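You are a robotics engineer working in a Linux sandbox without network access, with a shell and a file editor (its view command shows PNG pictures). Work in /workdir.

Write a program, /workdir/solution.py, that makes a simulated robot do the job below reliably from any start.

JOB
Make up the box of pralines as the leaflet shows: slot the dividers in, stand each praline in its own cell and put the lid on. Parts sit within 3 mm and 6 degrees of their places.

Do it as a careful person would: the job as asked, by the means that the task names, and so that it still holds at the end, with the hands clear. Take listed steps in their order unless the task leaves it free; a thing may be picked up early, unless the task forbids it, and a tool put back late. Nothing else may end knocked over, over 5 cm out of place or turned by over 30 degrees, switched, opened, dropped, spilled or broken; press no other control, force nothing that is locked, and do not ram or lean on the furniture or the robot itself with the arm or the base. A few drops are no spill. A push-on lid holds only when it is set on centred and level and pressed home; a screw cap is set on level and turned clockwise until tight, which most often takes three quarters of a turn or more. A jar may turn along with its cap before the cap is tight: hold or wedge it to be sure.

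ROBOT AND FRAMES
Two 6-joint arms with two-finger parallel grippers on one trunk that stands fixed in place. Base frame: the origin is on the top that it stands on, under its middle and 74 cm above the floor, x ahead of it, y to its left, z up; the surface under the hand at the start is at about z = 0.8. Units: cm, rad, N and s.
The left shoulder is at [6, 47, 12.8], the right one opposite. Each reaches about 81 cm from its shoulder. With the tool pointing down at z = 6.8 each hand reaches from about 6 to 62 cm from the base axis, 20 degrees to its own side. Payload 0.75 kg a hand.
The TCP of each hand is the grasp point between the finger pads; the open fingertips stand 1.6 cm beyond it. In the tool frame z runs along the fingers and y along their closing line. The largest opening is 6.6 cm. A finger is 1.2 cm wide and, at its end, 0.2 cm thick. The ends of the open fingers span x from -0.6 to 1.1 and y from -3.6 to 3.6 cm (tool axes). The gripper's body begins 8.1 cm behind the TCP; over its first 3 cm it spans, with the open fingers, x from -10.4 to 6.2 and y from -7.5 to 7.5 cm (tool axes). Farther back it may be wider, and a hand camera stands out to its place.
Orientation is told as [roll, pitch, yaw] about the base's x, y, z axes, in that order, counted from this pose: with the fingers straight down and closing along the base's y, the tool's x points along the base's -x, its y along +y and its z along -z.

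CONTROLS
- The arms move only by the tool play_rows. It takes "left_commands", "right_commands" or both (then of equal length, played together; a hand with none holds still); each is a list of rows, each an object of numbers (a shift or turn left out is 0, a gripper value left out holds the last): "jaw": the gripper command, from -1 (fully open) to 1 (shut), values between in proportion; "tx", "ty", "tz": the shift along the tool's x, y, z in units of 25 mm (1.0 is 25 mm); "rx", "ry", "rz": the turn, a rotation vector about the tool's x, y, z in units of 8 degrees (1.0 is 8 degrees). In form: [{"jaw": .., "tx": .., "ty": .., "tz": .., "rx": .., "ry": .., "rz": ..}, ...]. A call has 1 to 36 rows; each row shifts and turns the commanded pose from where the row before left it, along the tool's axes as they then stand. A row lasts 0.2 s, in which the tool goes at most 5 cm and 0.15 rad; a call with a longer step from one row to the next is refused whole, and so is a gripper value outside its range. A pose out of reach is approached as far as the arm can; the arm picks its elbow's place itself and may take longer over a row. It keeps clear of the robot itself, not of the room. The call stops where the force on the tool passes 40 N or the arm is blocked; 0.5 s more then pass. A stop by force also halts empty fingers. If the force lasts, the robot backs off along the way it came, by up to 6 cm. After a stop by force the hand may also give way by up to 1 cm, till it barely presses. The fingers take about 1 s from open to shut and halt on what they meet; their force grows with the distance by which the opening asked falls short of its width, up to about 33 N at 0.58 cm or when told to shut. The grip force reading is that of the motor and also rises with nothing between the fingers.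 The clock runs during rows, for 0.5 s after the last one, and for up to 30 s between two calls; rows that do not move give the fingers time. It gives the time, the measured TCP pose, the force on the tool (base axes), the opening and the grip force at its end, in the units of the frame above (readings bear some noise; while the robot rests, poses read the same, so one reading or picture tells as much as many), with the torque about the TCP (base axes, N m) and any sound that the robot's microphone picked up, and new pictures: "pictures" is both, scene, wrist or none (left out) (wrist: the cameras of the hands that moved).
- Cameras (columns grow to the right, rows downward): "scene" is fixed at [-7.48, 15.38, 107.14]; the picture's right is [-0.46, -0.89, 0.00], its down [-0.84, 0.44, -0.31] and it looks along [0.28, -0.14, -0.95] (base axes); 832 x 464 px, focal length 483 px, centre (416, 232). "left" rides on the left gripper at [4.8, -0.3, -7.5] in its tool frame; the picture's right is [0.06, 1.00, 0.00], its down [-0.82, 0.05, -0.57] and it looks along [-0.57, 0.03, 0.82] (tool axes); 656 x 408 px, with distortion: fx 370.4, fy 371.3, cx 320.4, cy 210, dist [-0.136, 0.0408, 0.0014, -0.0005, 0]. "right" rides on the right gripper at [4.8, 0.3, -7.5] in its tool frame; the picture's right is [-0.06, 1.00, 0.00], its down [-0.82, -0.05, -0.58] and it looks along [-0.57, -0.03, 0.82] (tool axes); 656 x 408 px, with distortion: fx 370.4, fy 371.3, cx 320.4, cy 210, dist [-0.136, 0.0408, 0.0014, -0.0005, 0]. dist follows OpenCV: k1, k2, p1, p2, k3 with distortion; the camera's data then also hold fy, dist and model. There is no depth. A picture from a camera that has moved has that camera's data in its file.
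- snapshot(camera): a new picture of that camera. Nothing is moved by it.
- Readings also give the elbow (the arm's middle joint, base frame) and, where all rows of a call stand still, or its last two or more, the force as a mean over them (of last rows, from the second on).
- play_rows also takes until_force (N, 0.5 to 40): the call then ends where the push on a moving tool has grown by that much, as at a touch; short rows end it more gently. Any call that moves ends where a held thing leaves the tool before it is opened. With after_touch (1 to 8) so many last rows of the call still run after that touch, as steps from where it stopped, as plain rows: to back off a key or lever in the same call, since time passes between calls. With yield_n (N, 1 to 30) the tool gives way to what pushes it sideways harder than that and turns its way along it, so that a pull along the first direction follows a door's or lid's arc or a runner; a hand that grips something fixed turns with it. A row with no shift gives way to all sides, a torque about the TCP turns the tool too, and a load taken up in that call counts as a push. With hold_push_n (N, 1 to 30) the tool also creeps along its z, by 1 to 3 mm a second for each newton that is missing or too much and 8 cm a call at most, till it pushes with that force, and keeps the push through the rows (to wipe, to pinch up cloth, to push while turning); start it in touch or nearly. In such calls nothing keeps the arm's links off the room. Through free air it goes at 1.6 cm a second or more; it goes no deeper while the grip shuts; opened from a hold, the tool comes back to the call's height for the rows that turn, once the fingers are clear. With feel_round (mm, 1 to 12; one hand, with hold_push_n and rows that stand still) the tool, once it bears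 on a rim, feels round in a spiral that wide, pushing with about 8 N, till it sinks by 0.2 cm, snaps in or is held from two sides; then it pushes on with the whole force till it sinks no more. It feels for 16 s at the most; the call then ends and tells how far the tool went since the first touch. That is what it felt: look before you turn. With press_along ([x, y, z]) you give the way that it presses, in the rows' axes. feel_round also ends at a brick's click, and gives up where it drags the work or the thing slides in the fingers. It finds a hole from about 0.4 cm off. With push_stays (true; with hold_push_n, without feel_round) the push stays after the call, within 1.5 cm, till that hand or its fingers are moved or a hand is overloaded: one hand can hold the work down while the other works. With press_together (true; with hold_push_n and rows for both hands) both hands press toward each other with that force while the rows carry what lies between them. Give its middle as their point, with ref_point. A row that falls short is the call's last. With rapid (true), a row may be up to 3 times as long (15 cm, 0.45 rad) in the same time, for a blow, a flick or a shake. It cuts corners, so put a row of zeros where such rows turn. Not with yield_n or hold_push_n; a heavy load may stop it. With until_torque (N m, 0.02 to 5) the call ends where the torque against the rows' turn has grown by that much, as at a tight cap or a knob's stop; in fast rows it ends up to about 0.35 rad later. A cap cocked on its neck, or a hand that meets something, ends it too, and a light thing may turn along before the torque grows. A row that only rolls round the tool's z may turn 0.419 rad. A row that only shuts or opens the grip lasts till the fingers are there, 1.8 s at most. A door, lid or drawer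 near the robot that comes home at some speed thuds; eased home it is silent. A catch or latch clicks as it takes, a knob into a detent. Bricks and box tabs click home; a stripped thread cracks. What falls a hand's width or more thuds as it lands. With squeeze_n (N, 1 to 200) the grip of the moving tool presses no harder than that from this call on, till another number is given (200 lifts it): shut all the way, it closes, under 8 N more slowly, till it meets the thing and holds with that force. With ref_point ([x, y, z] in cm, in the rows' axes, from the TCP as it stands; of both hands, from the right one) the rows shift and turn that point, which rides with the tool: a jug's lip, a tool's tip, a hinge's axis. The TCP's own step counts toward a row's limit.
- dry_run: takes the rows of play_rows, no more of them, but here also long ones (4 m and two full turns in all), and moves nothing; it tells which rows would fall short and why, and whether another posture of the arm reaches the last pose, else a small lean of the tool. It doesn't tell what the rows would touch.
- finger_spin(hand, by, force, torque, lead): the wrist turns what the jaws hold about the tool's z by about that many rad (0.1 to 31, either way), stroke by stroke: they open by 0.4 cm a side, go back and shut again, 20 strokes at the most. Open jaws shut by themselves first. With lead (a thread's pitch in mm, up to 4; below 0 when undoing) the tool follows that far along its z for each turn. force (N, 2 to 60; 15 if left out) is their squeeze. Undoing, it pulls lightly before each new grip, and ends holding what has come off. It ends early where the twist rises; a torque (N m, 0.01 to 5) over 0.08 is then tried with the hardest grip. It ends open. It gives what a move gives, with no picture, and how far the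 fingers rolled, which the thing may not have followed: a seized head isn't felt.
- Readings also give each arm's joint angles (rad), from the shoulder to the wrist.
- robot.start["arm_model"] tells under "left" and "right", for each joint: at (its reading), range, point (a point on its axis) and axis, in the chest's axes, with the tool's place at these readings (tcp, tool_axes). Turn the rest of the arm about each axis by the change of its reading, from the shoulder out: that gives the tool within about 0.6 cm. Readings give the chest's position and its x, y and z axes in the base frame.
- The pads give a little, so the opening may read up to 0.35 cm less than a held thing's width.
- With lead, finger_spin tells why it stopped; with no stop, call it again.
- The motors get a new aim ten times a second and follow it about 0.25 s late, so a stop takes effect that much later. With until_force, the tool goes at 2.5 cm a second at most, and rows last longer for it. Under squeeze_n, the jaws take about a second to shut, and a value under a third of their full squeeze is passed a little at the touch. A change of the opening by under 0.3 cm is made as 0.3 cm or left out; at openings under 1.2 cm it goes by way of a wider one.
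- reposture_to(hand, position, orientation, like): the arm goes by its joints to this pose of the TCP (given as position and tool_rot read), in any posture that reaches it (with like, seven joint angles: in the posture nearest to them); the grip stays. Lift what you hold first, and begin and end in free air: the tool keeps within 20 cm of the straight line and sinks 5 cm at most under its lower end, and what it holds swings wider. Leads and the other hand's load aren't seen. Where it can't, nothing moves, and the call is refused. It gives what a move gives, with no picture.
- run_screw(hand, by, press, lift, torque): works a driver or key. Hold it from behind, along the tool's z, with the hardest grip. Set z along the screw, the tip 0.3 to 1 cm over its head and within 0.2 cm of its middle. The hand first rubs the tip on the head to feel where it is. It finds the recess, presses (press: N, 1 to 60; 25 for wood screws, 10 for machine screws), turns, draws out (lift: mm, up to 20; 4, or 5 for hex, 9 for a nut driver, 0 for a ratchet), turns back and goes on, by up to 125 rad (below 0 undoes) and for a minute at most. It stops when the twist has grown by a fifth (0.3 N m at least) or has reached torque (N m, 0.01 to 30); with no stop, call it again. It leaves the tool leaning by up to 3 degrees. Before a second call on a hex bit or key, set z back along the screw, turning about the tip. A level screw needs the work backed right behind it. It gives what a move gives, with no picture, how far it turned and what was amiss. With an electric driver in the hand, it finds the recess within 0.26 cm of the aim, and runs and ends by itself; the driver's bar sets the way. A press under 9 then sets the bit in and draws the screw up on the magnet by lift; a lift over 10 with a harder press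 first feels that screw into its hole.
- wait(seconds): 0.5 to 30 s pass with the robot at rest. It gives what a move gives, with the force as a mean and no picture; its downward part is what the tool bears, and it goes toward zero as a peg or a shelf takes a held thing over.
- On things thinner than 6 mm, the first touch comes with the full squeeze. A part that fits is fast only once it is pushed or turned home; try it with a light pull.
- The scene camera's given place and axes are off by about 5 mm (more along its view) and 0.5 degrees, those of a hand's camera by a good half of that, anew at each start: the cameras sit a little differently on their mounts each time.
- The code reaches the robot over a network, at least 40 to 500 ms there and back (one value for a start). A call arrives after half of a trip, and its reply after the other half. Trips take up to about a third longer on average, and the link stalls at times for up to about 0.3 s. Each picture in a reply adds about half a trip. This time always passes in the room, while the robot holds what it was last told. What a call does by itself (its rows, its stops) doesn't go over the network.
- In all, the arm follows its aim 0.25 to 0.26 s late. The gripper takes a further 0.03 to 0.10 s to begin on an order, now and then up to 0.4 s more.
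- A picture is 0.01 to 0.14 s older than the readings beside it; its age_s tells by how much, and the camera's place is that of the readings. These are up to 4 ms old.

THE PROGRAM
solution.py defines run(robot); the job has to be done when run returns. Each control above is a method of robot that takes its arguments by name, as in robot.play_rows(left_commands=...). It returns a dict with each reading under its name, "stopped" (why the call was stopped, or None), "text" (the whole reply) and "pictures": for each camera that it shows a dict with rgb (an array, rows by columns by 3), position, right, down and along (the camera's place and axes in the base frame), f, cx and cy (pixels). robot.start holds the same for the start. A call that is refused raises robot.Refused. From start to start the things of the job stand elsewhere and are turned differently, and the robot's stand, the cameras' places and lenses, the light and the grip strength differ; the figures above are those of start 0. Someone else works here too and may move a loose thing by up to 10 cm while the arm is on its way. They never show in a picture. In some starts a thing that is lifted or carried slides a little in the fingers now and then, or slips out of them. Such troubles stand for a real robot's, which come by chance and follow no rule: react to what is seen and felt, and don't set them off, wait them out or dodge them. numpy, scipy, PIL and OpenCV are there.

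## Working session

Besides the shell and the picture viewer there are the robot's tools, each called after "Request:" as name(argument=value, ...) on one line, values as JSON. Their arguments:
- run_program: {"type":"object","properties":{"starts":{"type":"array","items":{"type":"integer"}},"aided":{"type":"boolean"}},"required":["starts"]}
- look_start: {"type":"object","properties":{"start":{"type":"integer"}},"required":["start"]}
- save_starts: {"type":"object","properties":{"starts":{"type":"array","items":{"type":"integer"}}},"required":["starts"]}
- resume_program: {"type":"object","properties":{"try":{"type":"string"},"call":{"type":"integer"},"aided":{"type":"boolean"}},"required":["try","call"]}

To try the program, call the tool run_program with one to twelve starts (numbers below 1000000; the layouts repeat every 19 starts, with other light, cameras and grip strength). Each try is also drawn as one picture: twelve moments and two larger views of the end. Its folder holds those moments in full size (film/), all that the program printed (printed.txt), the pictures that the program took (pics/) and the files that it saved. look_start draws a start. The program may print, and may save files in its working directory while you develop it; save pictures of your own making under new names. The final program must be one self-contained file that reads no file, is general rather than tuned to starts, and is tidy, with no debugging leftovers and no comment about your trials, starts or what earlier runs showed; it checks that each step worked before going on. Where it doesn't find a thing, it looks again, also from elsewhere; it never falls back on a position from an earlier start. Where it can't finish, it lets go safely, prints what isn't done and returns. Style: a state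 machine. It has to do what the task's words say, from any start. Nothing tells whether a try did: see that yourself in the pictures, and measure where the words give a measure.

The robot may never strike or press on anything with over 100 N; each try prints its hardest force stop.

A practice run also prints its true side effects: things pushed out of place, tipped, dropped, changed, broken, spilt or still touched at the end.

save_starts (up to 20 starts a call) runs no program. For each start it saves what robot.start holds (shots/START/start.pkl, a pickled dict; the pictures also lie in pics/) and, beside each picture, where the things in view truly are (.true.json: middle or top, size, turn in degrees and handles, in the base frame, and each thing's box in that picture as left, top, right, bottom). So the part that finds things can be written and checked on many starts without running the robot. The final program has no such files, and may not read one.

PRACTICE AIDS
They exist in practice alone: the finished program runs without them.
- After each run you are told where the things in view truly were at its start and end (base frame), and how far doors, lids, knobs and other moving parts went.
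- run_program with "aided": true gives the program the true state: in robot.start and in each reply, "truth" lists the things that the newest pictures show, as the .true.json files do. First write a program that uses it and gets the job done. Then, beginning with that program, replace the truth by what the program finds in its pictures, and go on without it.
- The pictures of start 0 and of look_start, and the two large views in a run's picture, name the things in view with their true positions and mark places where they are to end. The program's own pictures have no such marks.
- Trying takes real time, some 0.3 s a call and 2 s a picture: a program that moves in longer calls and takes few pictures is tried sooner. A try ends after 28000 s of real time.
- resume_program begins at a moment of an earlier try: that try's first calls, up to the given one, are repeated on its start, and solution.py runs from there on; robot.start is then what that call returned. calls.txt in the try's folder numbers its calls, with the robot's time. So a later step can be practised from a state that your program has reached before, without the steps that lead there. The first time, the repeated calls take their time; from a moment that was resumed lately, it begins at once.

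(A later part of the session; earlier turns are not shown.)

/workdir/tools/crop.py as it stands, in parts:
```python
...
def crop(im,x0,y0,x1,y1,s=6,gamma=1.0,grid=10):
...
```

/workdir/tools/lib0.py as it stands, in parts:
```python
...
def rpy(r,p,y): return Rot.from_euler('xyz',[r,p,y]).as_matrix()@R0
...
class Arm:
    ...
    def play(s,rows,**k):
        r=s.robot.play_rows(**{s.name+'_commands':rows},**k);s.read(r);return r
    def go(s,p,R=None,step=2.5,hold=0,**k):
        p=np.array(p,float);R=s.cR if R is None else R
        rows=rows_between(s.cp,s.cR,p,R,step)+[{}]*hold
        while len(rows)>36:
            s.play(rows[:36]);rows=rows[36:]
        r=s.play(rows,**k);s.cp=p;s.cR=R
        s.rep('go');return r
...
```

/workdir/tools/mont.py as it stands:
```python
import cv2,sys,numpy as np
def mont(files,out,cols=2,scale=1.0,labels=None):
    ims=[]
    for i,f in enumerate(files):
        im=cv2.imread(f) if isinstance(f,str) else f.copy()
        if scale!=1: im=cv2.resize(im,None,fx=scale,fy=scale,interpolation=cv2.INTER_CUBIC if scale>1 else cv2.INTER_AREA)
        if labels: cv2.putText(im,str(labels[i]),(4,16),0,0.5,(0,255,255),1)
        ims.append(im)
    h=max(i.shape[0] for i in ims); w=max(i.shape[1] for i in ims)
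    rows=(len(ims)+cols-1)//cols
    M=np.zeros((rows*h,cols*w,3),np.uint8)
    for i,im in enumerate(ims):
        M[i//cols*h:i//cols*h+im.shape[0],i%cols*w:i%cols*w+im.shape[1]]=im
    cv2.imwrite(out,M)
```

View /workdir/v/a.png

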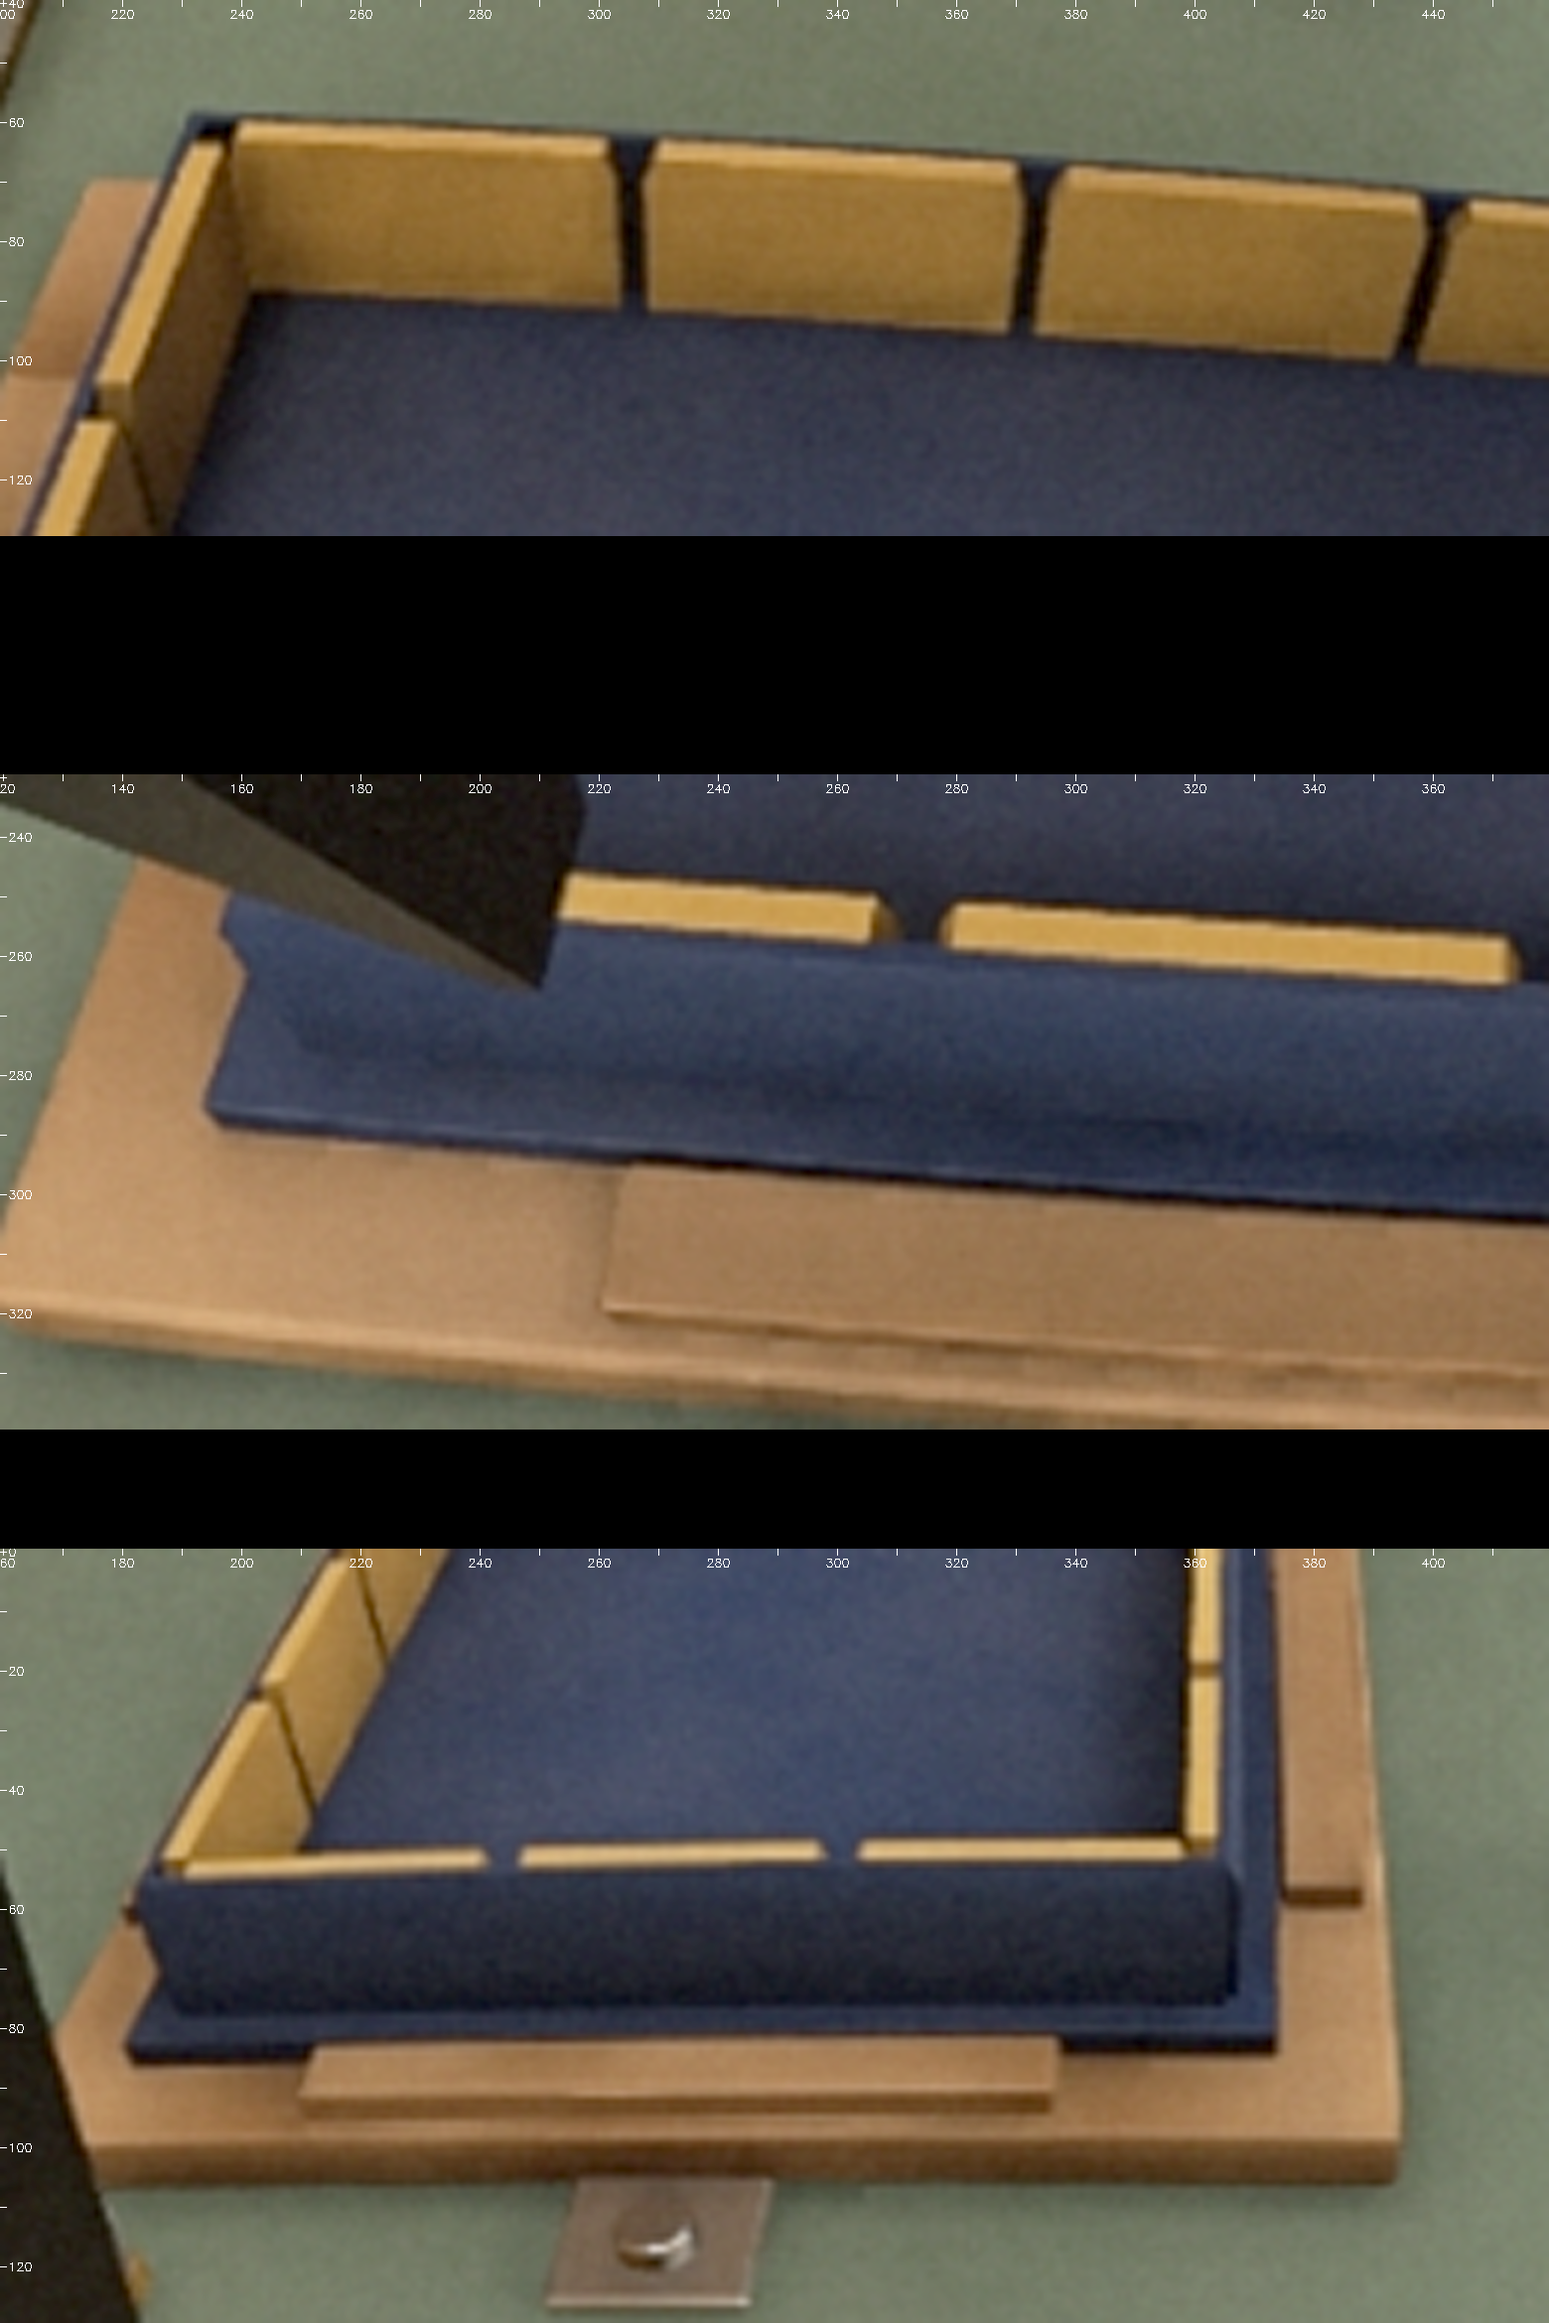

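View /workdir/v/b.png

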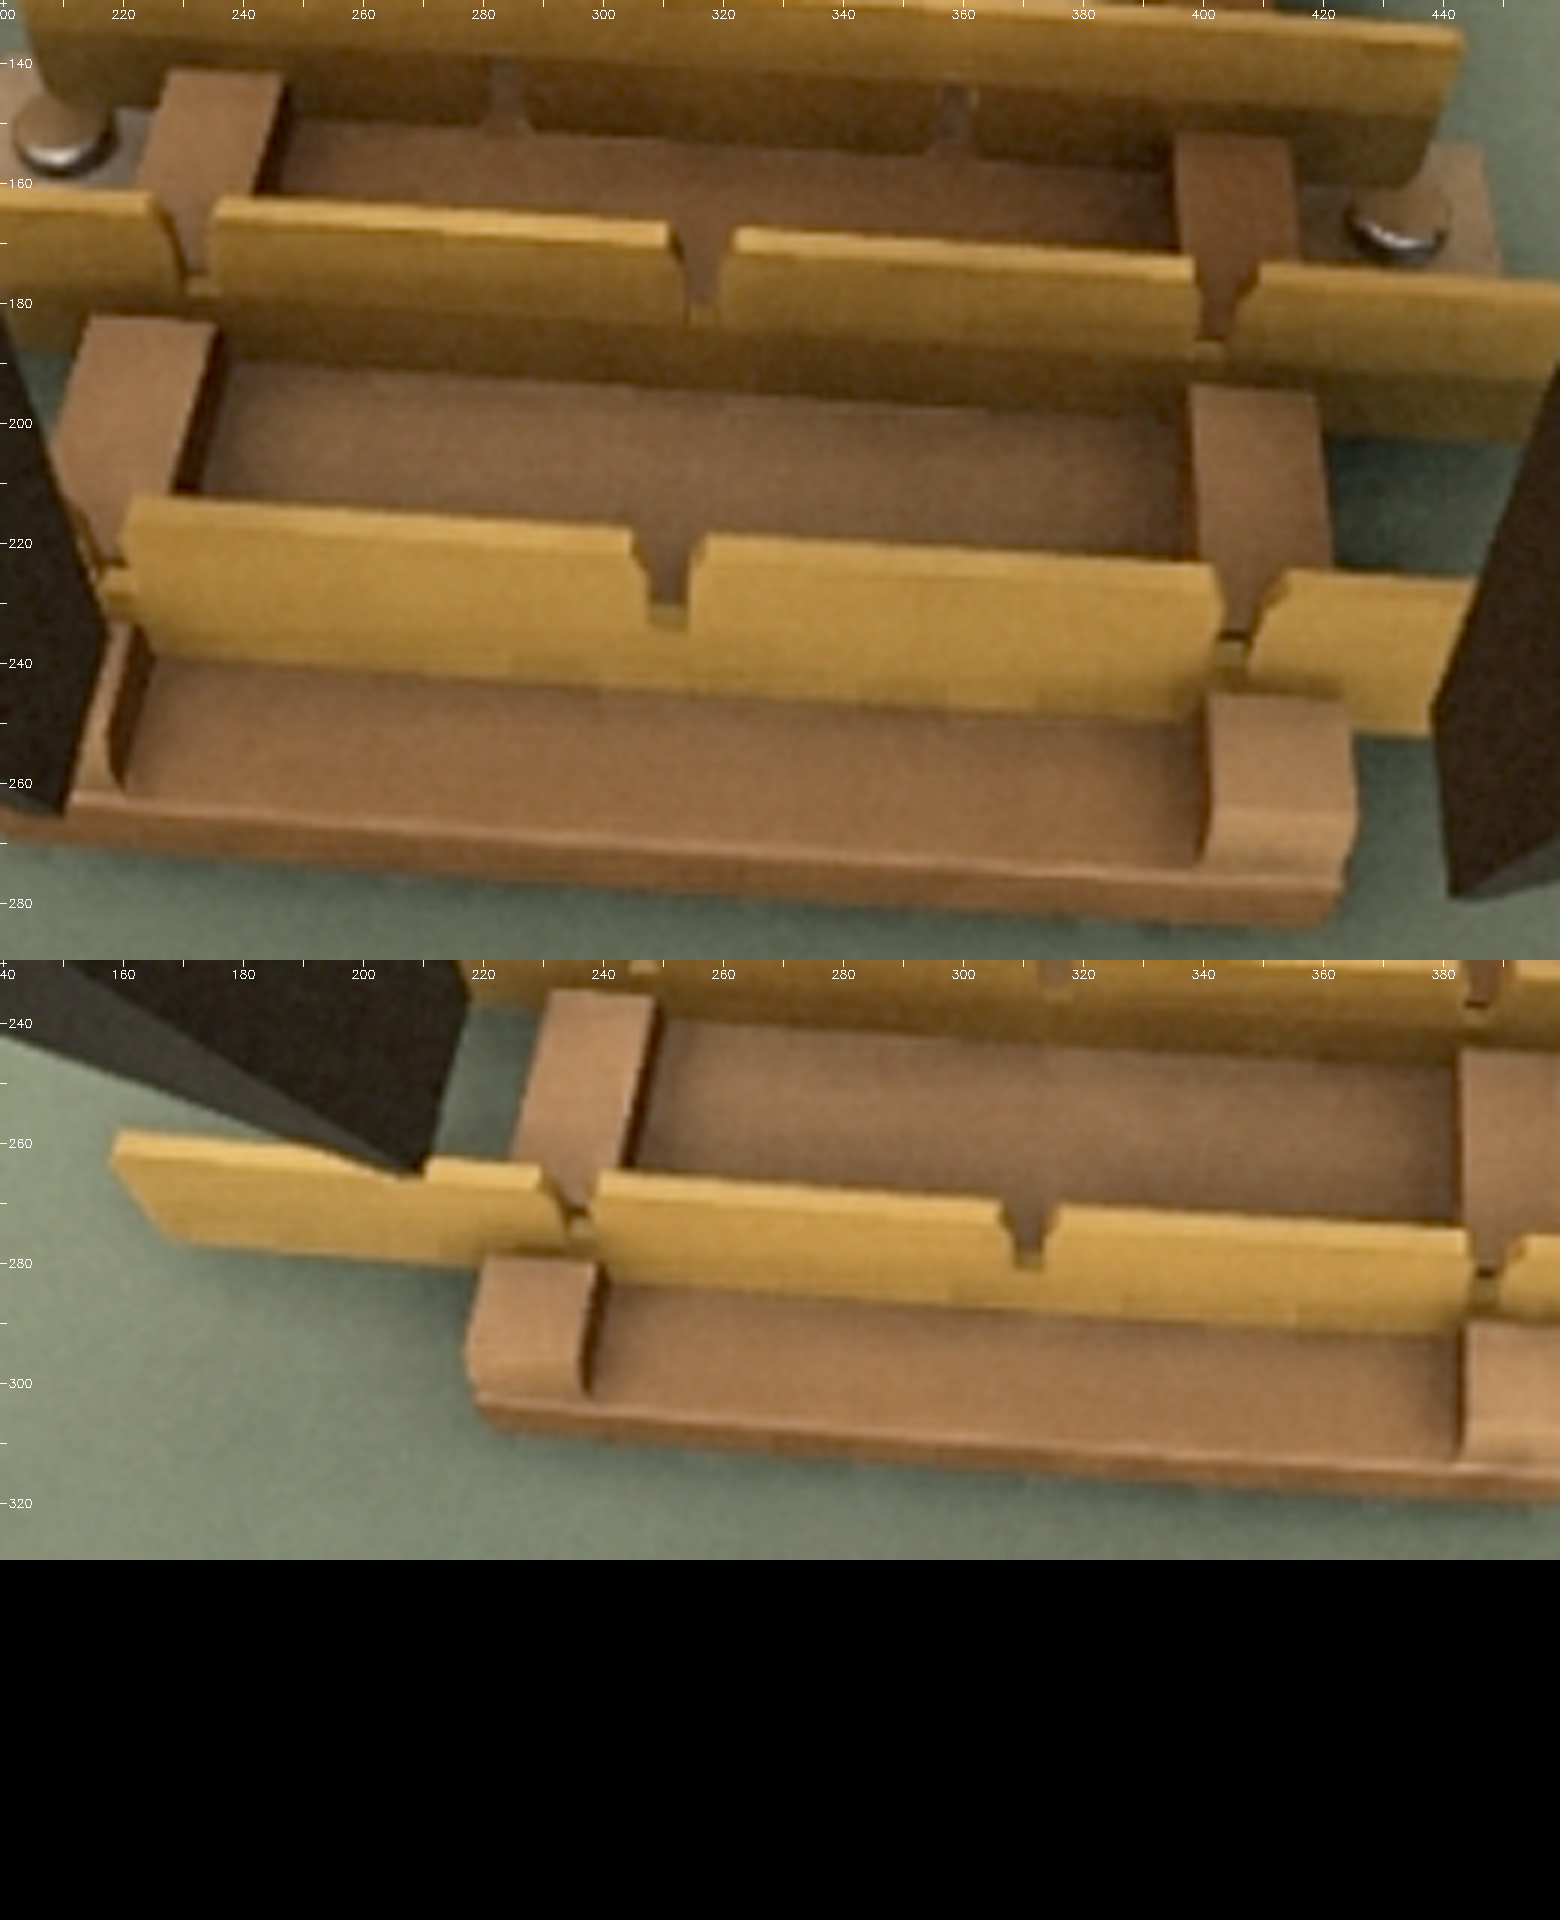

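```bash
cd /workdir; cat tools/lib0.py > solution.py; cat >> solution.py <<'E'
def run(robot):
    L=Arm(robot,'left');Rr=Arm(robot,'right')
    L.rep=lambda t:None; Rr.rep=lambda t:None
    log=[];mot=[]
    def snap(c,tag):
        r=robot.snapshot(camera=c); log.append((tag,c,r,L.last if c=='left' else Rr.last)); return r
    def rec(tag): mot.append((tag,L.cp.copy(),L.cR.copy(),{k:v for k,v in L.last.items() if k not in('pictures','truth')}))
    Rr.go([30,-30,25],rpy(0,0,0))
    L.go([28,8,10],rpy(0,0,0));rec('start')
    for i in range(3):
        L.play([{}]*5);rec('hold')
    for ax in range(3):
        for sg,n in((1,10),(-1,20),(1,10)):
            for i in range(n):
                d=np.zeros(3);d[ax]=0.1*sg
                L.go(L.cp+d);rec('ax%d'%ax)
    for sg,n in((1,6),(-1,12),(1,6)):
        for i in range(n):
            L.go(L.cp,Rot.from_rotvec([0,0,sg*0.004]).as_matrix()@L.cR);rec('yaw')
    # dither
    rng=np.random.default_rng(0)
    for k in range(6):
        p=np.array([28,8,10])+rng.uniform(-2,2,3)
        L.go(p);rec('pre')
        rows=[];c=L.cp.copy()
        for j,a in enumerate([1.2,-1.0,.85,-.7,.6,-.5,.4,-.3,.2,-.1,0]):
            q=p+a*np.array([0.2,0.4,1.0])
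            t=L.cR.T@(q-c)/2.5;c=q
            rows+=[dict(tx=float(t[0]),ty=float(t[1]),tz=float(t[2])),{}]
        L.play(rows);rec('dith')
    L.go([26,8,9],rpy(0,0,0))
    for j in(-1,-.5,0,.3,.6,1):
        L.play([{'jaw':j},{}]);print(j,L.last['left_opening'],L.last['left_grip_force']);snap('left','jaw%g'%j)
    L.go([30,6,7],rpy(0,0,-np.pi/2));snap('left','shut90')
    pickle.dump((robot.start,log,mot),open('log.pkl','wb'))
E
```

```text
(no output)
```

Request:
run_program(starts=[0])

```text
start 0: the program ran to its end; ended at 175 s after 176 calls; force stops 0; side effects: none; picture: runs/004_start0/film.png
truly, at the start (base frame, cm): long divider middle [20.9, 31.0, 1.7], turned -90.0 degrees; long divider middle [23.7, 31.0, 1.7], turned -90.0 degrees; short divider middle [26.5, 31.0, 1.7], turned -90.0 degrees; short divider middle [29.3, 31.0, 1.7], turned -90.0 degrees; short divider middle [32.1, 31.0, 1.7], turned -90.0 degrees; dark praline middle [13.5, -9.5, 1.2], turned 8.0 degrees; dark praline middle [36.5, -27.0, 2.6], turned -129.0 degrees; dark praline middle [39.9, -42.5, 1.2], turned -64.0 degrees; dark praline middle [16.5, -14.7, 1.2], turned -20.0 degrees; cherry praline middle [19.0, -22.3, 1.3], turned -70.0 degrees; cherry praline middle [48.6, 0.2, 1.3], turned -151.0 degrees; cherry praline middle [16.0, -0.1, 1.3], turned 27.0 degrees; cherry praline middle [35.2, -36.3, 2.7], turned 89.0 degrees; pistachio praline middle [17.4, 9.4, 1.2], turned -39.0 degrees; pistachio praline middle [14.3, -31.7, 1.2], turned 60.0 degrees; layered praline middle [25.1, -23.9, 2.6], turned -87.0 degrees
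truly, at the end (base frame, cm): long divider middle [20.9, 31.0, 1.7], turned -90.0 degrees; long divider middle [23.7, 31.0, 1.7], turned -90.0 degrees; short divider middle [26.5, 31.0, 1.7], turned -90.0 degrees; dark praline middle [13.5, -9.5, 1.2], turned 8.0 degrees; dark praline middle [36.5, -27.0, 2.6], turned -129.0 degrees; dark praline middle [39.9, -42.5, 1.2], turned -64.0 degrees; dark praline middle [16.5, -14.7, 1.2], turned -20.0 degrees; cherry praline middle [19.0, -22.3, 1.3], turned -70.0 degrees; cherry praline middle [48.6, 0.2, 1.3], turned -151.0 degrees; cherry praline middle [16.0, -0.1, 1.3], turned 27.0 degrees; cherry praline middle [35.2, -36.3, 2.7], turned 89.0 degrees; pistachio praline middle [17.4, 9.4, 1.2], turned -39.0 degrees; pistachio praline middle [14.3, -31.7, 1.2], turned 60.0 degrees; layered praline middle [25.1, -23.9, 2.6], turned -87.0 degrees; layered praline middle [35.3, -18.9, 2.6], turned 69.0 degrees; clear box lid middle [43.4, 26.6, 2.7], turned 95.0 degrees
-1 6.59 0.1
-0.5 4.99 0.0
0 3.31 0.0
0.3 2.3 0.2
0.6 1.29 0.1
1 0.0 25.8
```

```bash
cd /workdir; cat > tools/kin.py <<'E'
import numpy as np
from scipy.spatial.transform import Rotation as Rot
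from lib0 import rpy
J=[0,1,3,4,5,6]
class Kin:
    def __init__(s,start,name):
        m=start['arm_model'][name]; c=np.array(start['chest position'])
        s.q0=np.array(m['at'])[J]; s.P=np.array(m['point'])[J]+c; s.A=np.array(m['axis'])[J]; s.A/=np.linalg.norm(s.A,axis=1)[:,None]
        s.p0=np.array(m['tcp'])+c; s.R0=Rot.from_matrix(np.array(m['tool_axes']).T).as_matrix()
    def fk(s,q):
        R=np.eye(3);t=np.zeros(3);A=[];P=[]
        for i in range(6):
            A.append(R@s.A[i]);P.append(R@s.P[i]+t)
            Ri=Rot.from_rotvec(s.A[i]*(q[i]-s.q0[i])).as_matrix()
            t=t+R@(s.P[i]-Ri@s.P[i]);R=R@Ri
        p=R@s.p0+t;A=np.array(A);P=np.array(P)
        return p,R@s.R0,np.vstack([np.cross(A,p-P).T,A.T])
    def ik(s,p,R,q):
        q=np.array(q,float)
        for i in range(30):
            a,B,Jm=s.fk(q);e=np.r_[p-a,Rot.from_matrix(R@B.T).as_rotvec()]
            d=np.linalg.solve(Jm,e);q+=d*min(1,.3/np.abs(d).max())
            if np.abs(d).max()<1e-8:break
        return q
E
python3 - <<'E'
import sys; sys.path.insert(0,'tools')
from kin import *; import pickle
np.set_printoptions(suppress=True,linewidth=200)
st,log,mot=pickle.load(open('runs/004_start0/log.pkl','rb'))
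K=Kin(st,'left')
for n,(tag,cp,cR,r) in enumerate(mot):
    q=np.array(r['left_joint angles'])[J]; p=np.array(r['left_position']);R=rpy(*r['left_tool_rot'])
    qc=K.ik(cp,cR,q); qm=K.ik(p,R,q)
    if tag[:2]!='ax' or n%40<24: print(tag,cp.round(2),(p-cp).round(2),'dq',((qm-qc)*1000).round(0),'q',(q*1000).astype(int),np.round(r['left_wrist_force']).astype(int))
E
```

```text
start [28.  8. 10.] [ 0.17 -0.23  0.57] dq [ -1.  -3. -15.   0.   8.  -3.] q [1056  356 1496    0 1279 1052] [ 2 -2  5]
hold [28.  8. 10.] [ 0.18 -0.24  0.55] dq [ -0.  -3. -14.  -2.   6.  -2.] q [1056  356 1496    0 1279 1052] [ 0 -2  5]
hold [28.  8. 10.] [ 0.18 -0.24  0.55] dq [ -1.  -2. -15.   0.   7.  -2.] q [1056  356 1496    0 1279 1052] [ 0 -1  6]
hold [28.  8. 10.] [ 0.18 -0.24  0.55] dq [ -1.  -2. -15.   0.   7.  -2.] q [1056  356 1496    0 1279 1052] [ 0 -2  4]
ax0 [28.1  8.  10. ] [ 0.08 -0.24  0.55] dq [  1.  -4. -13.   0.   7.   0.] q [1056  356 1496    0 1279 1052] [ 2 -1  6]
ax0 [28.2  8.  10. ] [-0.03 -0.22  0.46] dq [ 3. -4. -9. -1.  5.  3.] q [1056  358 1496    0 1279 1052] [1 0 4]
ax0 [28.3  8.  10. ] [-0.12 -0.21  0.43] dq [ 5. -6. -6. -1.  3.  4.] q [1056  358 1496    0 1278 1052] [ 1 -2  4]
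ax0 [28.4  8.  10. ] [-0.14 -0.19  0.41] dq [ 5. -6. -4. -1.  2.  5.] q [1054  360 1496    0 1278 1054] [-1  1  3]
ax0 [28.5  8.  10. ] [-0.16 -0.15  0.42] dq [ 5. -8. -2. -1.  2.  5.] q [1052  360 1496    0 1278 1052] [-1  2  3]
ax0 [28.6  8.  10. ] [-0.15 -0.07  0.33] dq [ 4. -7.  0. -0.  1.  4.] q [1049  361 1496    0 1278 1049] [-4  6  1]
ax0 [28.7  8.  10. ] [-0.11 -0.01  0.3 ] dq [ 2. -8.  2. -0. -0.  2.] q [1045  361 1496    0 1279 1045] [-4  6  1]
ax0 [28.8  8.  10. ] [-0.19  0.02  0.21] dq [ 4. -8.  6. -1. -2.  4.] q [1045  363 1496    0 1279 1044] [-4  7  0]
ax0 [28.9  8.  10. ] [-0.11  0.09  0.18] dq [ 1. -8.  6. -1. -1.  2.] q [1042  365 1496    0 1279 1042] [-6 11 -2]
ax0 [29.  8. 10.] [-0.16  0.06  0.14] dq [ 3. -7.  7. -1. -2.  3.] q [1042  367 1492    0 1279 1040] [-7 10 -2]
ax0 [28.9  8.  10. ] [-0.06  0.06  0.14] dq [ 1. -6.  4. -1. -1.  1.] q [1042  367 1492    0 1279 1040] [-7 12 -2]
ax0 [28.8  8.  10. ] [0.01 0.05 0.13] dq [-0. -4.  2. -1. -1. -0.] q [1040  367 1492    0 1279 1040] [-3  3  0]
ax0 [28.7  8.  10. ] [0.11 0.05 0.13] dq [-2. -3. -0. -1.  0. -2.] q [1040  367 1494    0 1279 1040] [0 2 1]
ax0 [28.6  8.  10. ] [ 0.11 -0.01  0.13] dq [-2. -1. -3. -1.  1. -1.] q [1044  367 1494    0 1278 1042] [-1  2  0]
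ax0 [28.5  8.  10. ] [ 0.18 -0.03  0.13] dq [-3.  1. -6. -1.  2. -3.] q [1045  367 1494    0 1278 1044] [ 1 -2  1]
ax0 [28.4  8.  10. ] [ 0.14 -0.11  0.12] dq [-1.  2. -8. -1.  3. -1.] q [1047  367 1494    0 1278 1045] [ 4 -5  2]
ax0 [28.3  8.  10. ] [ 0.16 -0.12  0.14] dq [-1.  3. -9. -1.  4. -1.] q [1051  367 1494    0 1278 1049] [ 4 -6  2]
ax0 [28.2  8.  10. ] [ 0.16 -0.05  0.  ] dq [-2.  5. -8. -1.  5. -2.] q [1051  367 1497    0 1278 1049] [ 5 -7  2]
ax0 [28.1  8.  10. ] [ 0.14 -0.05 -0.09] dq [-2.  6. -7. -2.  3. -1.] q [1054  367 1501    0 1278 1052] [ 5 -8  2]
ax0 [28.  8. 10.] [ 0.11 -0.12 -0.1 ] dq [-0.  8. -9. -2.  4.  0.] q [1056  367 1501    0 1278 1056] [ 4 -6  1]
ax0 [27.7  8.  10. ] [-0.13  0.07 -0.58] dq [ 2. 10.  4. -1. -2.  3.] q [1065  365 1522    0 1269 1065] [-1  3 -4]
ax0 [27.8  8.  10. ] [-0.2   0.09 -0.58] dq [ 4.  9.  7. -2. -3.  4.] q [1065  365 1522    0 1269 1065] [-2  3 -5]
ax0 [27.9  8.  10. ] [-0.18  0.08 -0.48] dq [ 4.  6.  7. -2. -3.  4.] q [1061  365 1518    0 1271 1061] [-3  4 -5]
ax0 [28.  8. 10.] [-0.25  0.09 -0.47] dq [ 5.  5.  9. -2. -4.  6.] q [1061  365 1518    0 1271 1061] [-3  5 -4]
ax1 [28.   8.1 10. ] [-0.12  0.04 -0.46] dq [ 3.  8.  3. -2. -1.  4.] q [1058  365 1518    0 1271 1058] [ 0  0 -2]
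ax1 [28.   8.2 10. ] [-0.12 -0.06 -0.46] dq [ 4. 11. -1. -2.  0.  5.] q [1058  365 1518    0 1271 1058] [ 1 -2 -2]
ax1 [28.   8.3 10. ] [-0.07 -0.14 -0.46] dq [ 4. 14. -6. -2.  2.  5.] q [1058  365 1518    0 1271 1058] [ 2 -5 -1]
ax1 [28.   8.4 10. ] [ 0.01 -0.18 -0.5 ] dq [ 3. 17. -9. -2.  2.  4.] q [1056  365 1518    0 1269 1056] [  6 -11   1]
ax1 [28.   8.5 10. ] [-0.05 -0.18 -0.65] dq [ 4. 19. -7. -2.  1.  4.] q [1054  365 1525    0 1265 1054] [  7 -13  -1]
ax1 [28.   8.6 10. ] [-0.08 -0.19 -0.67] dq [ 4. 21. -9. -1.  4.  4.] q [1054  363 1529    0 1265 1054] [  8 -13   0]
ax1 [28.   8.7 10. ] [-0.08 -0.18 -0.71] dq [ 4. 21. -8. -1.  2.  4.] q [1054  360 1534    0 1264 1052] [  6 -14  -1]
ax1 [28.   8.8 10. ] [-0.02 -0.21 -0.72] dq [  3.  23. -10.  -1.   3.   3.] q [1051  358 1536    0 1262 1051] [  8 -14  -2]
ax1 [28.   8.9 10. ] [-0.09 -0.13 -0.64] dq [ 4. 19. -7. -1.  3.  4.] q [1051  353 1543    0 1262 1051] [  7 -14   0]
ax1 [28.  9. 10.] [-0.09 -0.23 -0.65] dq [  5.  22. -11.  -1.   5.   5.] q [1051  353 1543    0 1262 1051] [  7 -12  -1]
ax1 [28.   8.9 10. ] [-0.09 -0.13 -0.65] dq [ 4. 19. -6. -1.  3.  4.] q [1051  353 1543    0 1262 1051] [  6 -12  -1]
ax1 [28.   8.8 10. ] [-0.09 -0.03 -0.64] dq [ 3. 16. -2. -1.  2.  3.] q [1051  353 1543    0 1262 1051] [ 5 -9 -2]
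ax1 [28.   8.7 10. ] [-0.09  0.07 -0.64] dq [ 1. 13.  2. -1.  0.  2.] q [1051  353 1543    0 1262 1051] [  5 -10  -2]
ax1 [28.   8.6 10. ] [-0.09  0.17 -0.64] dq [ 0. 11.  6. -1. -1.  0.] q [1051  353 1543    0 1262 1051] [ 0 -1 -5]
ax1 [28.   8.5 10. ] [-0.09  0.26 -0.62] dq [-1.  8. 10. -1. -2. -1.] q [1051  353 1543    0 1262 1051] [-1  2 -6]
ax1 [28.   8.4 10. ] [-0.01  0.21 -0.46] dq [-2.  5.  8. -1. -4. -1.] q [1051  353 1536    0 1262 1051] [-3  5 -4]
ax1 [28.   8.3 10. ] [ 0.02  0.18 -0.34] dq [-2.  2.  8. -1. -5. -2.] q [1052  353 1532    0 1262 1051] [-3  7 -4]
ax1 [28.   8.2 10. ] [ 0.05  0.21 -0.2 ] dq [-3.  0.  6. -1. -1. -3.] q [1052  353 1527    0 1267 1051] [-4  6 -4]
ax1 [28.   8.1 10. ] [ 0.05  0.19 -0.06] dq [-3. -3.  6. -1. -2. -2.] q [1054  353 1522    0 1267 1052] [-5  8 -4]
ax1 [28.  8. 10.] [-0.01  0.19 -0.02] dq [-1. -6. 10. -2. -5. -1.] q [1056  353 1520    0 1267 1054] [-5  9 -2]
ax1 [28.   7.7 10. ] [-0.04 -0.08 -0.44] dq [ 2. 12. -4. -1.  2.  2.] q [1063  379 1494    0 1278 1063] [  5 -10   1]
ax1 [28.   7.8 10. ] [-0.07 -0.09 -0.53] dq [ 3. 15. -5. -2.  3.  3.] q [1061  379 1497    0 1278 1061] [  7 -13   0]
ax1 [28.   7.9 10. ] [-0.1  -0.09 -0.66] dq [ 3. 18. -5. -1.  3.  3.] q [1061  379 1501    0 1276 1061] [  7 -14   0]
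ax1 [28.  8. 10.] [-0.02 -0.13 -0.6 ] dq [ 2. 18. -7. -2.  2.  3.] q [1059  377 1503    0 1276 1059] [  8 -14  -1]
ax2 [28.   8.  10.1] [ 0.   -0.12 -0.63] dq [ 2. 18. -6. -2.  1.  2.] q [1059  375 1503    0 1276 1059] [  6 -13  -2]
ax2 [28.   8.  10.2] [ 0.01 -0.12 -0.71] dq [ 2. 18. -4. -1. -2.  2.] q [1059  375 1503    0 1276 1059] [  7 -12  -2]
ax2 [28.   8.  10.3] [-0.02 -0.1  -0.78] dq [ 2. 19. -2. -2. -4.  3.] q [1059  374 1503    0 1278 1059] [  6 -10  -3]
ax2 [28.   8.  10.4] [-0.04 -0.06 -0.88] dq [ 2. 20. -0. -1. -4.  2.] q [1059  374 1503    0 1279 1059] [ 3 -6 -5]
ax2 [28.   8.  10.5] [-0.07 -0.01 -0.97] dq [ 2. 20.  3. -2. -5.  3.] q [1059  374 1503    0 1283 1059] [ 3 -4 -6]
ax2 [28.   8.  10.6] [-0.08  0.03 -0.96] dq [ 2. 19.  5. -2. -6.  2.] q [1059  372 1503    0 1285 1059] [ 2 -7 -5]
ax2 [28.   8.  10.7] [-0.1   0.04 -0.97] dq [ 2. 19.  4. -0. -4.  2.] q [1059  370 1503    0 1288 1059] [ 3 -6 -5]
ax2 [28.   8.  10.8] [-0.12  0.07 -1.03] dq [ 2. 20.  4. -2. -3.  3.] q [1059  370 1501    0 1292 1059] [ 1 -1 -6]
ax2 [28.   8.  10.9] [-0.1   0.04 -0.97] dq [ 2. 20.  3. -1. -3.  2.] q [1059  370 1496    0 1297 1059] [ 2 -2 -5]
ax2 [28.  8. 11.] [-0.1   0.04 -1.04] dq [ 2. 20.  5. -1. -5.  2.] q [1059  370 1496    0 1297 1059] [ 2 -4 -6]
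ax2 [28.   8.  10.9] [-0.11  0.06 -0.93] dq [ 3. 19.  3. -2. -1.  3.] q [1059  370 1496    0 1297 1059] [ 2 -6 -5]
ax2 [28.   8.  10.8] [-0.11  0.06 -0.83] dq [ 3. 18.  1. -2.  1.  3.] q [1059  370 1496    0 1297 1059] [ 4 -8 -2]
ax2 [28.   8.  10.7] [-0.09  0.02 -0.73] dq [ 2. 16.  0. -2.  1.  3.] q [1059  368 1496    0 1295 1059] [  6 -10  -1]
ax2 [28.   8.  10.6] [-0.05 -0.03 -0.66] dq [ 2. 17. -3. -1.  2.  2.] q [1059  368 1496    0 1292 1059] [  6 -12   0]
ax2 [28.   8.  10.5] [-0.03 -0.07 -0.56] dq [ 2. 16. -5. -2.  3.  3.] q [1059  368 1496    0 1290 1059] [  5 -10  -1]
ax2 [28.   8.  10.4] [-0.03 -0.07 -0.46] dq [ 2. 15. -7. -2.  6.  3.] q [1059  368 1496    0 1290 1059] [  5 -10  -1]
ax2 [28.   8.  10.3] [-0.05 -0.1  -0.41] dq [ 3. 14. -7. -1.  6.  3.] q [1059  368 1499    0 1286 1059] [  6 -11   1]
ax2 [28.   8.  10.2] [-0.06 -0.09 -0.34] dq [ 3. 13. -8. -1.  7.  3.] q [1059  368 1499    0 1285 1059] [ 4 -7  1]
ax2 [28.   8.  10.1] [-0.03 -0.14 -0.24] dq [  3.  12. -10.  -2.   8.   3.] q [1059  368 1499    0 1283 1059] [ 4 -9  0]
ax2 [28.  8. 10.] [ 0.   -0.16 -0.22] dq [ 2. 10. -8. -1.  3.  2.] q [1059  368 1503    0 1276 1059] [ 5 -9  1]
ax2 [28.   8.   9.7] [-0.09  0.02 -0.49] dq [ 2.  8.  5. -2. -6.  3.] q [1059  368 1522    0 1258 1059] [ 0  1 -3]
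ax2 [28.   8.   9.8] [-0.13  0.1  -0.59] dq [ 2.  8.  9. -1. -7.  2.] q [1059  368 1522    0 1262 1059] [-2  3 -5]
ax2 [28.   8.   9.9] [-0.14  0.13 -0.69] dq [ 2.  9. 10. -1. -7.  2.] q [1059  368 1522    0 1264 1059] [-1  2 -5]
ax2 [28.  8. 10.] [-0.13  0.07 -0.64] dq [ 2. 10.  6. -1. -5.  3.] q [1059  368 1517    0 1267 1059] [-2  4 -5]
yaw [28.  8. 10.] [-0.13  0.07 -0.64] dq [ 2. 10.  6. -1. -5. -1.] q [1059  368 1517    0 1267 1059] [-2  5 -4]
yaw [28.  8. 10.] [-0.14  0.1  -0.64] dq [ 2. 10.  7. -2. -4. -0.] q [1059  368 1517    0 1269 1063] [-1  3 -4]
yaw [28.  8. 10.] [-0.14  0.1  -0.64] dq [ 2. 10.  7. -2. -4. -4.] q [1059  368 1517    0 1269 1063] [-2  2 -4]
yaw [28.  8. 10.] [-0.16  0.14 -0.65] dq [ 2. 10.  7. -1. -1. -5.] q [1059  368 1517    0 1271 1068] [-3  2 -6]
yaw [28.  8. 10.] [-0.11  0.14 -0.62] dq [ 2. 10.  7. -4. -3. -0.] q [1059  368 1517   -3 1271 1075] [ 1 -2 -2]
yaw [28.  8. 10.] [-0.08  0.09 -0.5 ] dq [ 2. 10.  2. -4.  2. -3.] q [1059  368 1511   -3 1274 1077] [-3  4 -3]
yaw [28.  8. 10.] [-0.08  0.09 -0.5 ] dq [ 2. 10.  2. -4.  2.  3.] q [1059  368 1511   -3 1276 1079] [-2  3 -3]
yaw [28.  8. 10.] [-0.08  0.09 -0.5 ] dq [ 2. 10.  2. -4.  2.  7.] q [1059  368 1511   -3 1276 1079] [-1  1 -3]
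yaw [28.  8. 10.] [-0.08  0.09 -0.5 ] dq [ 2. 10.  1. -3.  3.  3.] q [1059  368 1511   -3 1276 1072] [-1  0 -3]
yaw [28.  8. 10.] [-0.08  0.09 -0.5 ] dq [ 2. 10.  1. -3.  3.  7.] q [1059  368 1511   -3 1276 1072] [-1  0 -2]
yaw [28.  8. 10.] [-0.08  0.09 -0.5 ] dq [ 2. 10.  2. -4.  2.  5.] q [1059  368 1511   -3 1276 1065] [ 0  1 -3]
yaw [28.  8. 10.] [-0.08  0.09 -0.5 ] dq [ 2. 10.  2. -4.  2.  9.] q [1059  368 1511   -3 1276 1065] [ 0  0 -2]
yaw [28.  8. 10.] [-0.08  0.09 -0.5 ] dq [ 2. 10.  1. -4.  3.  6.] q [1059  368 1511   -3 1276 1058] [-1  0 -3]
yaw [28.  8. 10.] [-0.08  0.09 -0.5 ] dq [ 2. 10.  1. -4.  3. 10.] q [1059  368 1511   -3 1276 1058] [-1  1 -2]
yaw [28.  8. 10.] [-0.08  0.09 -0.5 ] dq [ 3. 10.  2. -5.  2.  9.] q [1059  368 1511   -3 1276 1051] [ 2 -4 -1]
yaw [28.  8. 10.] [-0.08  0.09 -0.5 ] dq [ 3. 10.  2. -5.  2.  4.] q [1059  368 1511   -3 1276 1044] [ 0  0 -1]
yaw [28.  8. 10.] [-0.08  0.09 -0.5 ] dq [ 3. 10.  2. -5.  2.  8.] q [1059  368 1511   -3 1276 1044] [ 0  1 -1]
yaw [28.  8. 10.] [-0.08  0.09 -0.5 ] dq [ 2. 10.  1. -4.  2.  4.] q [1059  368 1511   -3 1276 1037] [-2  2 -4]
yaw [28.  8. 10.] [-0.08  0.09 -0.5 ] dq [ 2. 10.  1. -4.  2.  0.] q [1059  368 1511   -3 1276 1037] [-2  2 -4]
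yaw [28.  8. 10.] [-0.08  0.09 -0.5 ] dq [ 2. 10.  1. -4.  2.  0.] q [1059  368 1511   -3 1276 1040] [-2  1 -4]
yaw [28.  8. 10.] [-0.08  0.09 -0.5 ] dq [ 2. 10.  1. -4.  2. -4.] q [1059  368 1511   -3 1276 1040] [-2  2 -5]
yaw [28.  8. 10.] [-0.08  0.09 -0.5 ] dq [ 2. 10.  1. -4.  2. -3.] q [1059  368 1511   -3 1276 1045] [-1  2 -4]
yaw [28.  8. 10.] [-0.08  0.09 -0.5 ] dq [ 2. 10.  1. -4.  2. -4.] q [1059  368 1511   -3 1276 1049] [ 0  2 -4]
yaw [28.  8. 10.] [-0.08  0.09 -0.5 ] dq [ 2. 10.  2. -4.  2. -1.] q [1059  368 1511   -3 1276 1054] [ 0  1 -2]
pre [28.55  7.08  8.16] [-0.2   0.23  0.14] dq [ 3. -7.  7. -4.  6. -1.] q [1059  405 1496   -3 1248 1054] [-5  9  0]
dith [28.55  7.08  8.16] [ 0.03  0.08 -0.27] dq [ 0.  9. -4. -4.  7.  1.] q [1058  421 1485   -3 1246 1056] [ 0  2 -1]
pre [26.07  9.25 11.65] [ 0.31 -0.18 -0.52] dq [ -2.  21. -13.  -5.   2.  -3.] q [1079  298 1564   -3 1288 1075] [  7 -12  -2]
dith [26.07  9.25 11.65] [ 0.11 -0.01 -0.32] dq [-0. 10. -4. -4.  2. -1.] q [1082  286 1574   -3 1288 1080] [ 5 -8  0]
pre [28.43  8.92 10.17] [-0.19  0.31  0.09] dq [ 2. -9. 10. -4.  4.  3.] q [1040  330 1546   -3 1272 1040] [-6 10 -1]
dith [28.43  8.92 10.17] [ 0.06  0.04 -0.38] dq [ 0.  9. -0. -5. -1. -0.] q [1038  346 1538   -3 1265 1038] [ 2 -3 -2]
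pre [29.74  9.26  8.01] [ 0.11 -0.06  0.52] dq [ 0. -7. -7. -3.  6.  1.] q [1008  367 1550   -3 1218 1008] [ 1 -2  4]
dith [29.74  9.26  8.01] [ 0.17  0.1  -0.32] dq [-3. 10. -5. -4.  4. -2.] q [1006  384 1553   -3 1215 1004] [ 0  2 -2]
pre [29.43  6.13 10.92] [ 0.1   0.2  -0.07] dq [-2. -4.  8. -5. -5. -4.] q [1049  424 1377   -3 1340 1044] [-6 11 -2]
dith [29.43  6.13 10.92] [ 0.05 -0.04 -0.27] dq [ 1. 10. -7. -5.  5.  0.] q [1051  438 1363   -3 1349 1049] [ 5 -9  2]
pre [26.7   9.45 10.17] [ 0.17 -0.09 -0.65] dq [ -1.  24. -13.  -4.   8.  -2.] q [1066  319 1588   -3 1251 1065] [  7 -13   0]
dith [26.7   9.45 10.17] [ 0.08  0.08 -0.08] dq [-1.  4. -3. -4.  5. -2.] q [1066  300 1597   -3 1250 1066] [ 1 -2 -1]
```

```bash
cd /workdir; ls runs/004_start0/pics/*.png | tr '\n' ' '; python3 -c "
import sys,glob; sys.path.insert(0,'tools')
from mont import *; from crop import *
f=sorted(glob.glob('runs/004_start0/pics/*_left.png'))[1:]
r=lambda n: crop(cv2.imread(n)[::-1,::-1].copy(),0,0,656,408,1.3,.55,50)
mont([r(f[i]) for i in (0,2,3,4,5,6)],'v/a.png',2)
"
```

```text
runs/004_start0/pics/000_left.png runs/004_start0/pics/000_right.png runs/004_start0/pics/000_scene.png runs/004_start0/pics/189_left.png runs/004_start0/pics/191_left.png runs/004_start0/pics/193_left.png runs/004_start0/pics/195_left.png runs/004_start0/pics/197_left.png runs/004_start0/pics/200_left.png runs/004_start0/pics/202_left.png 
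```

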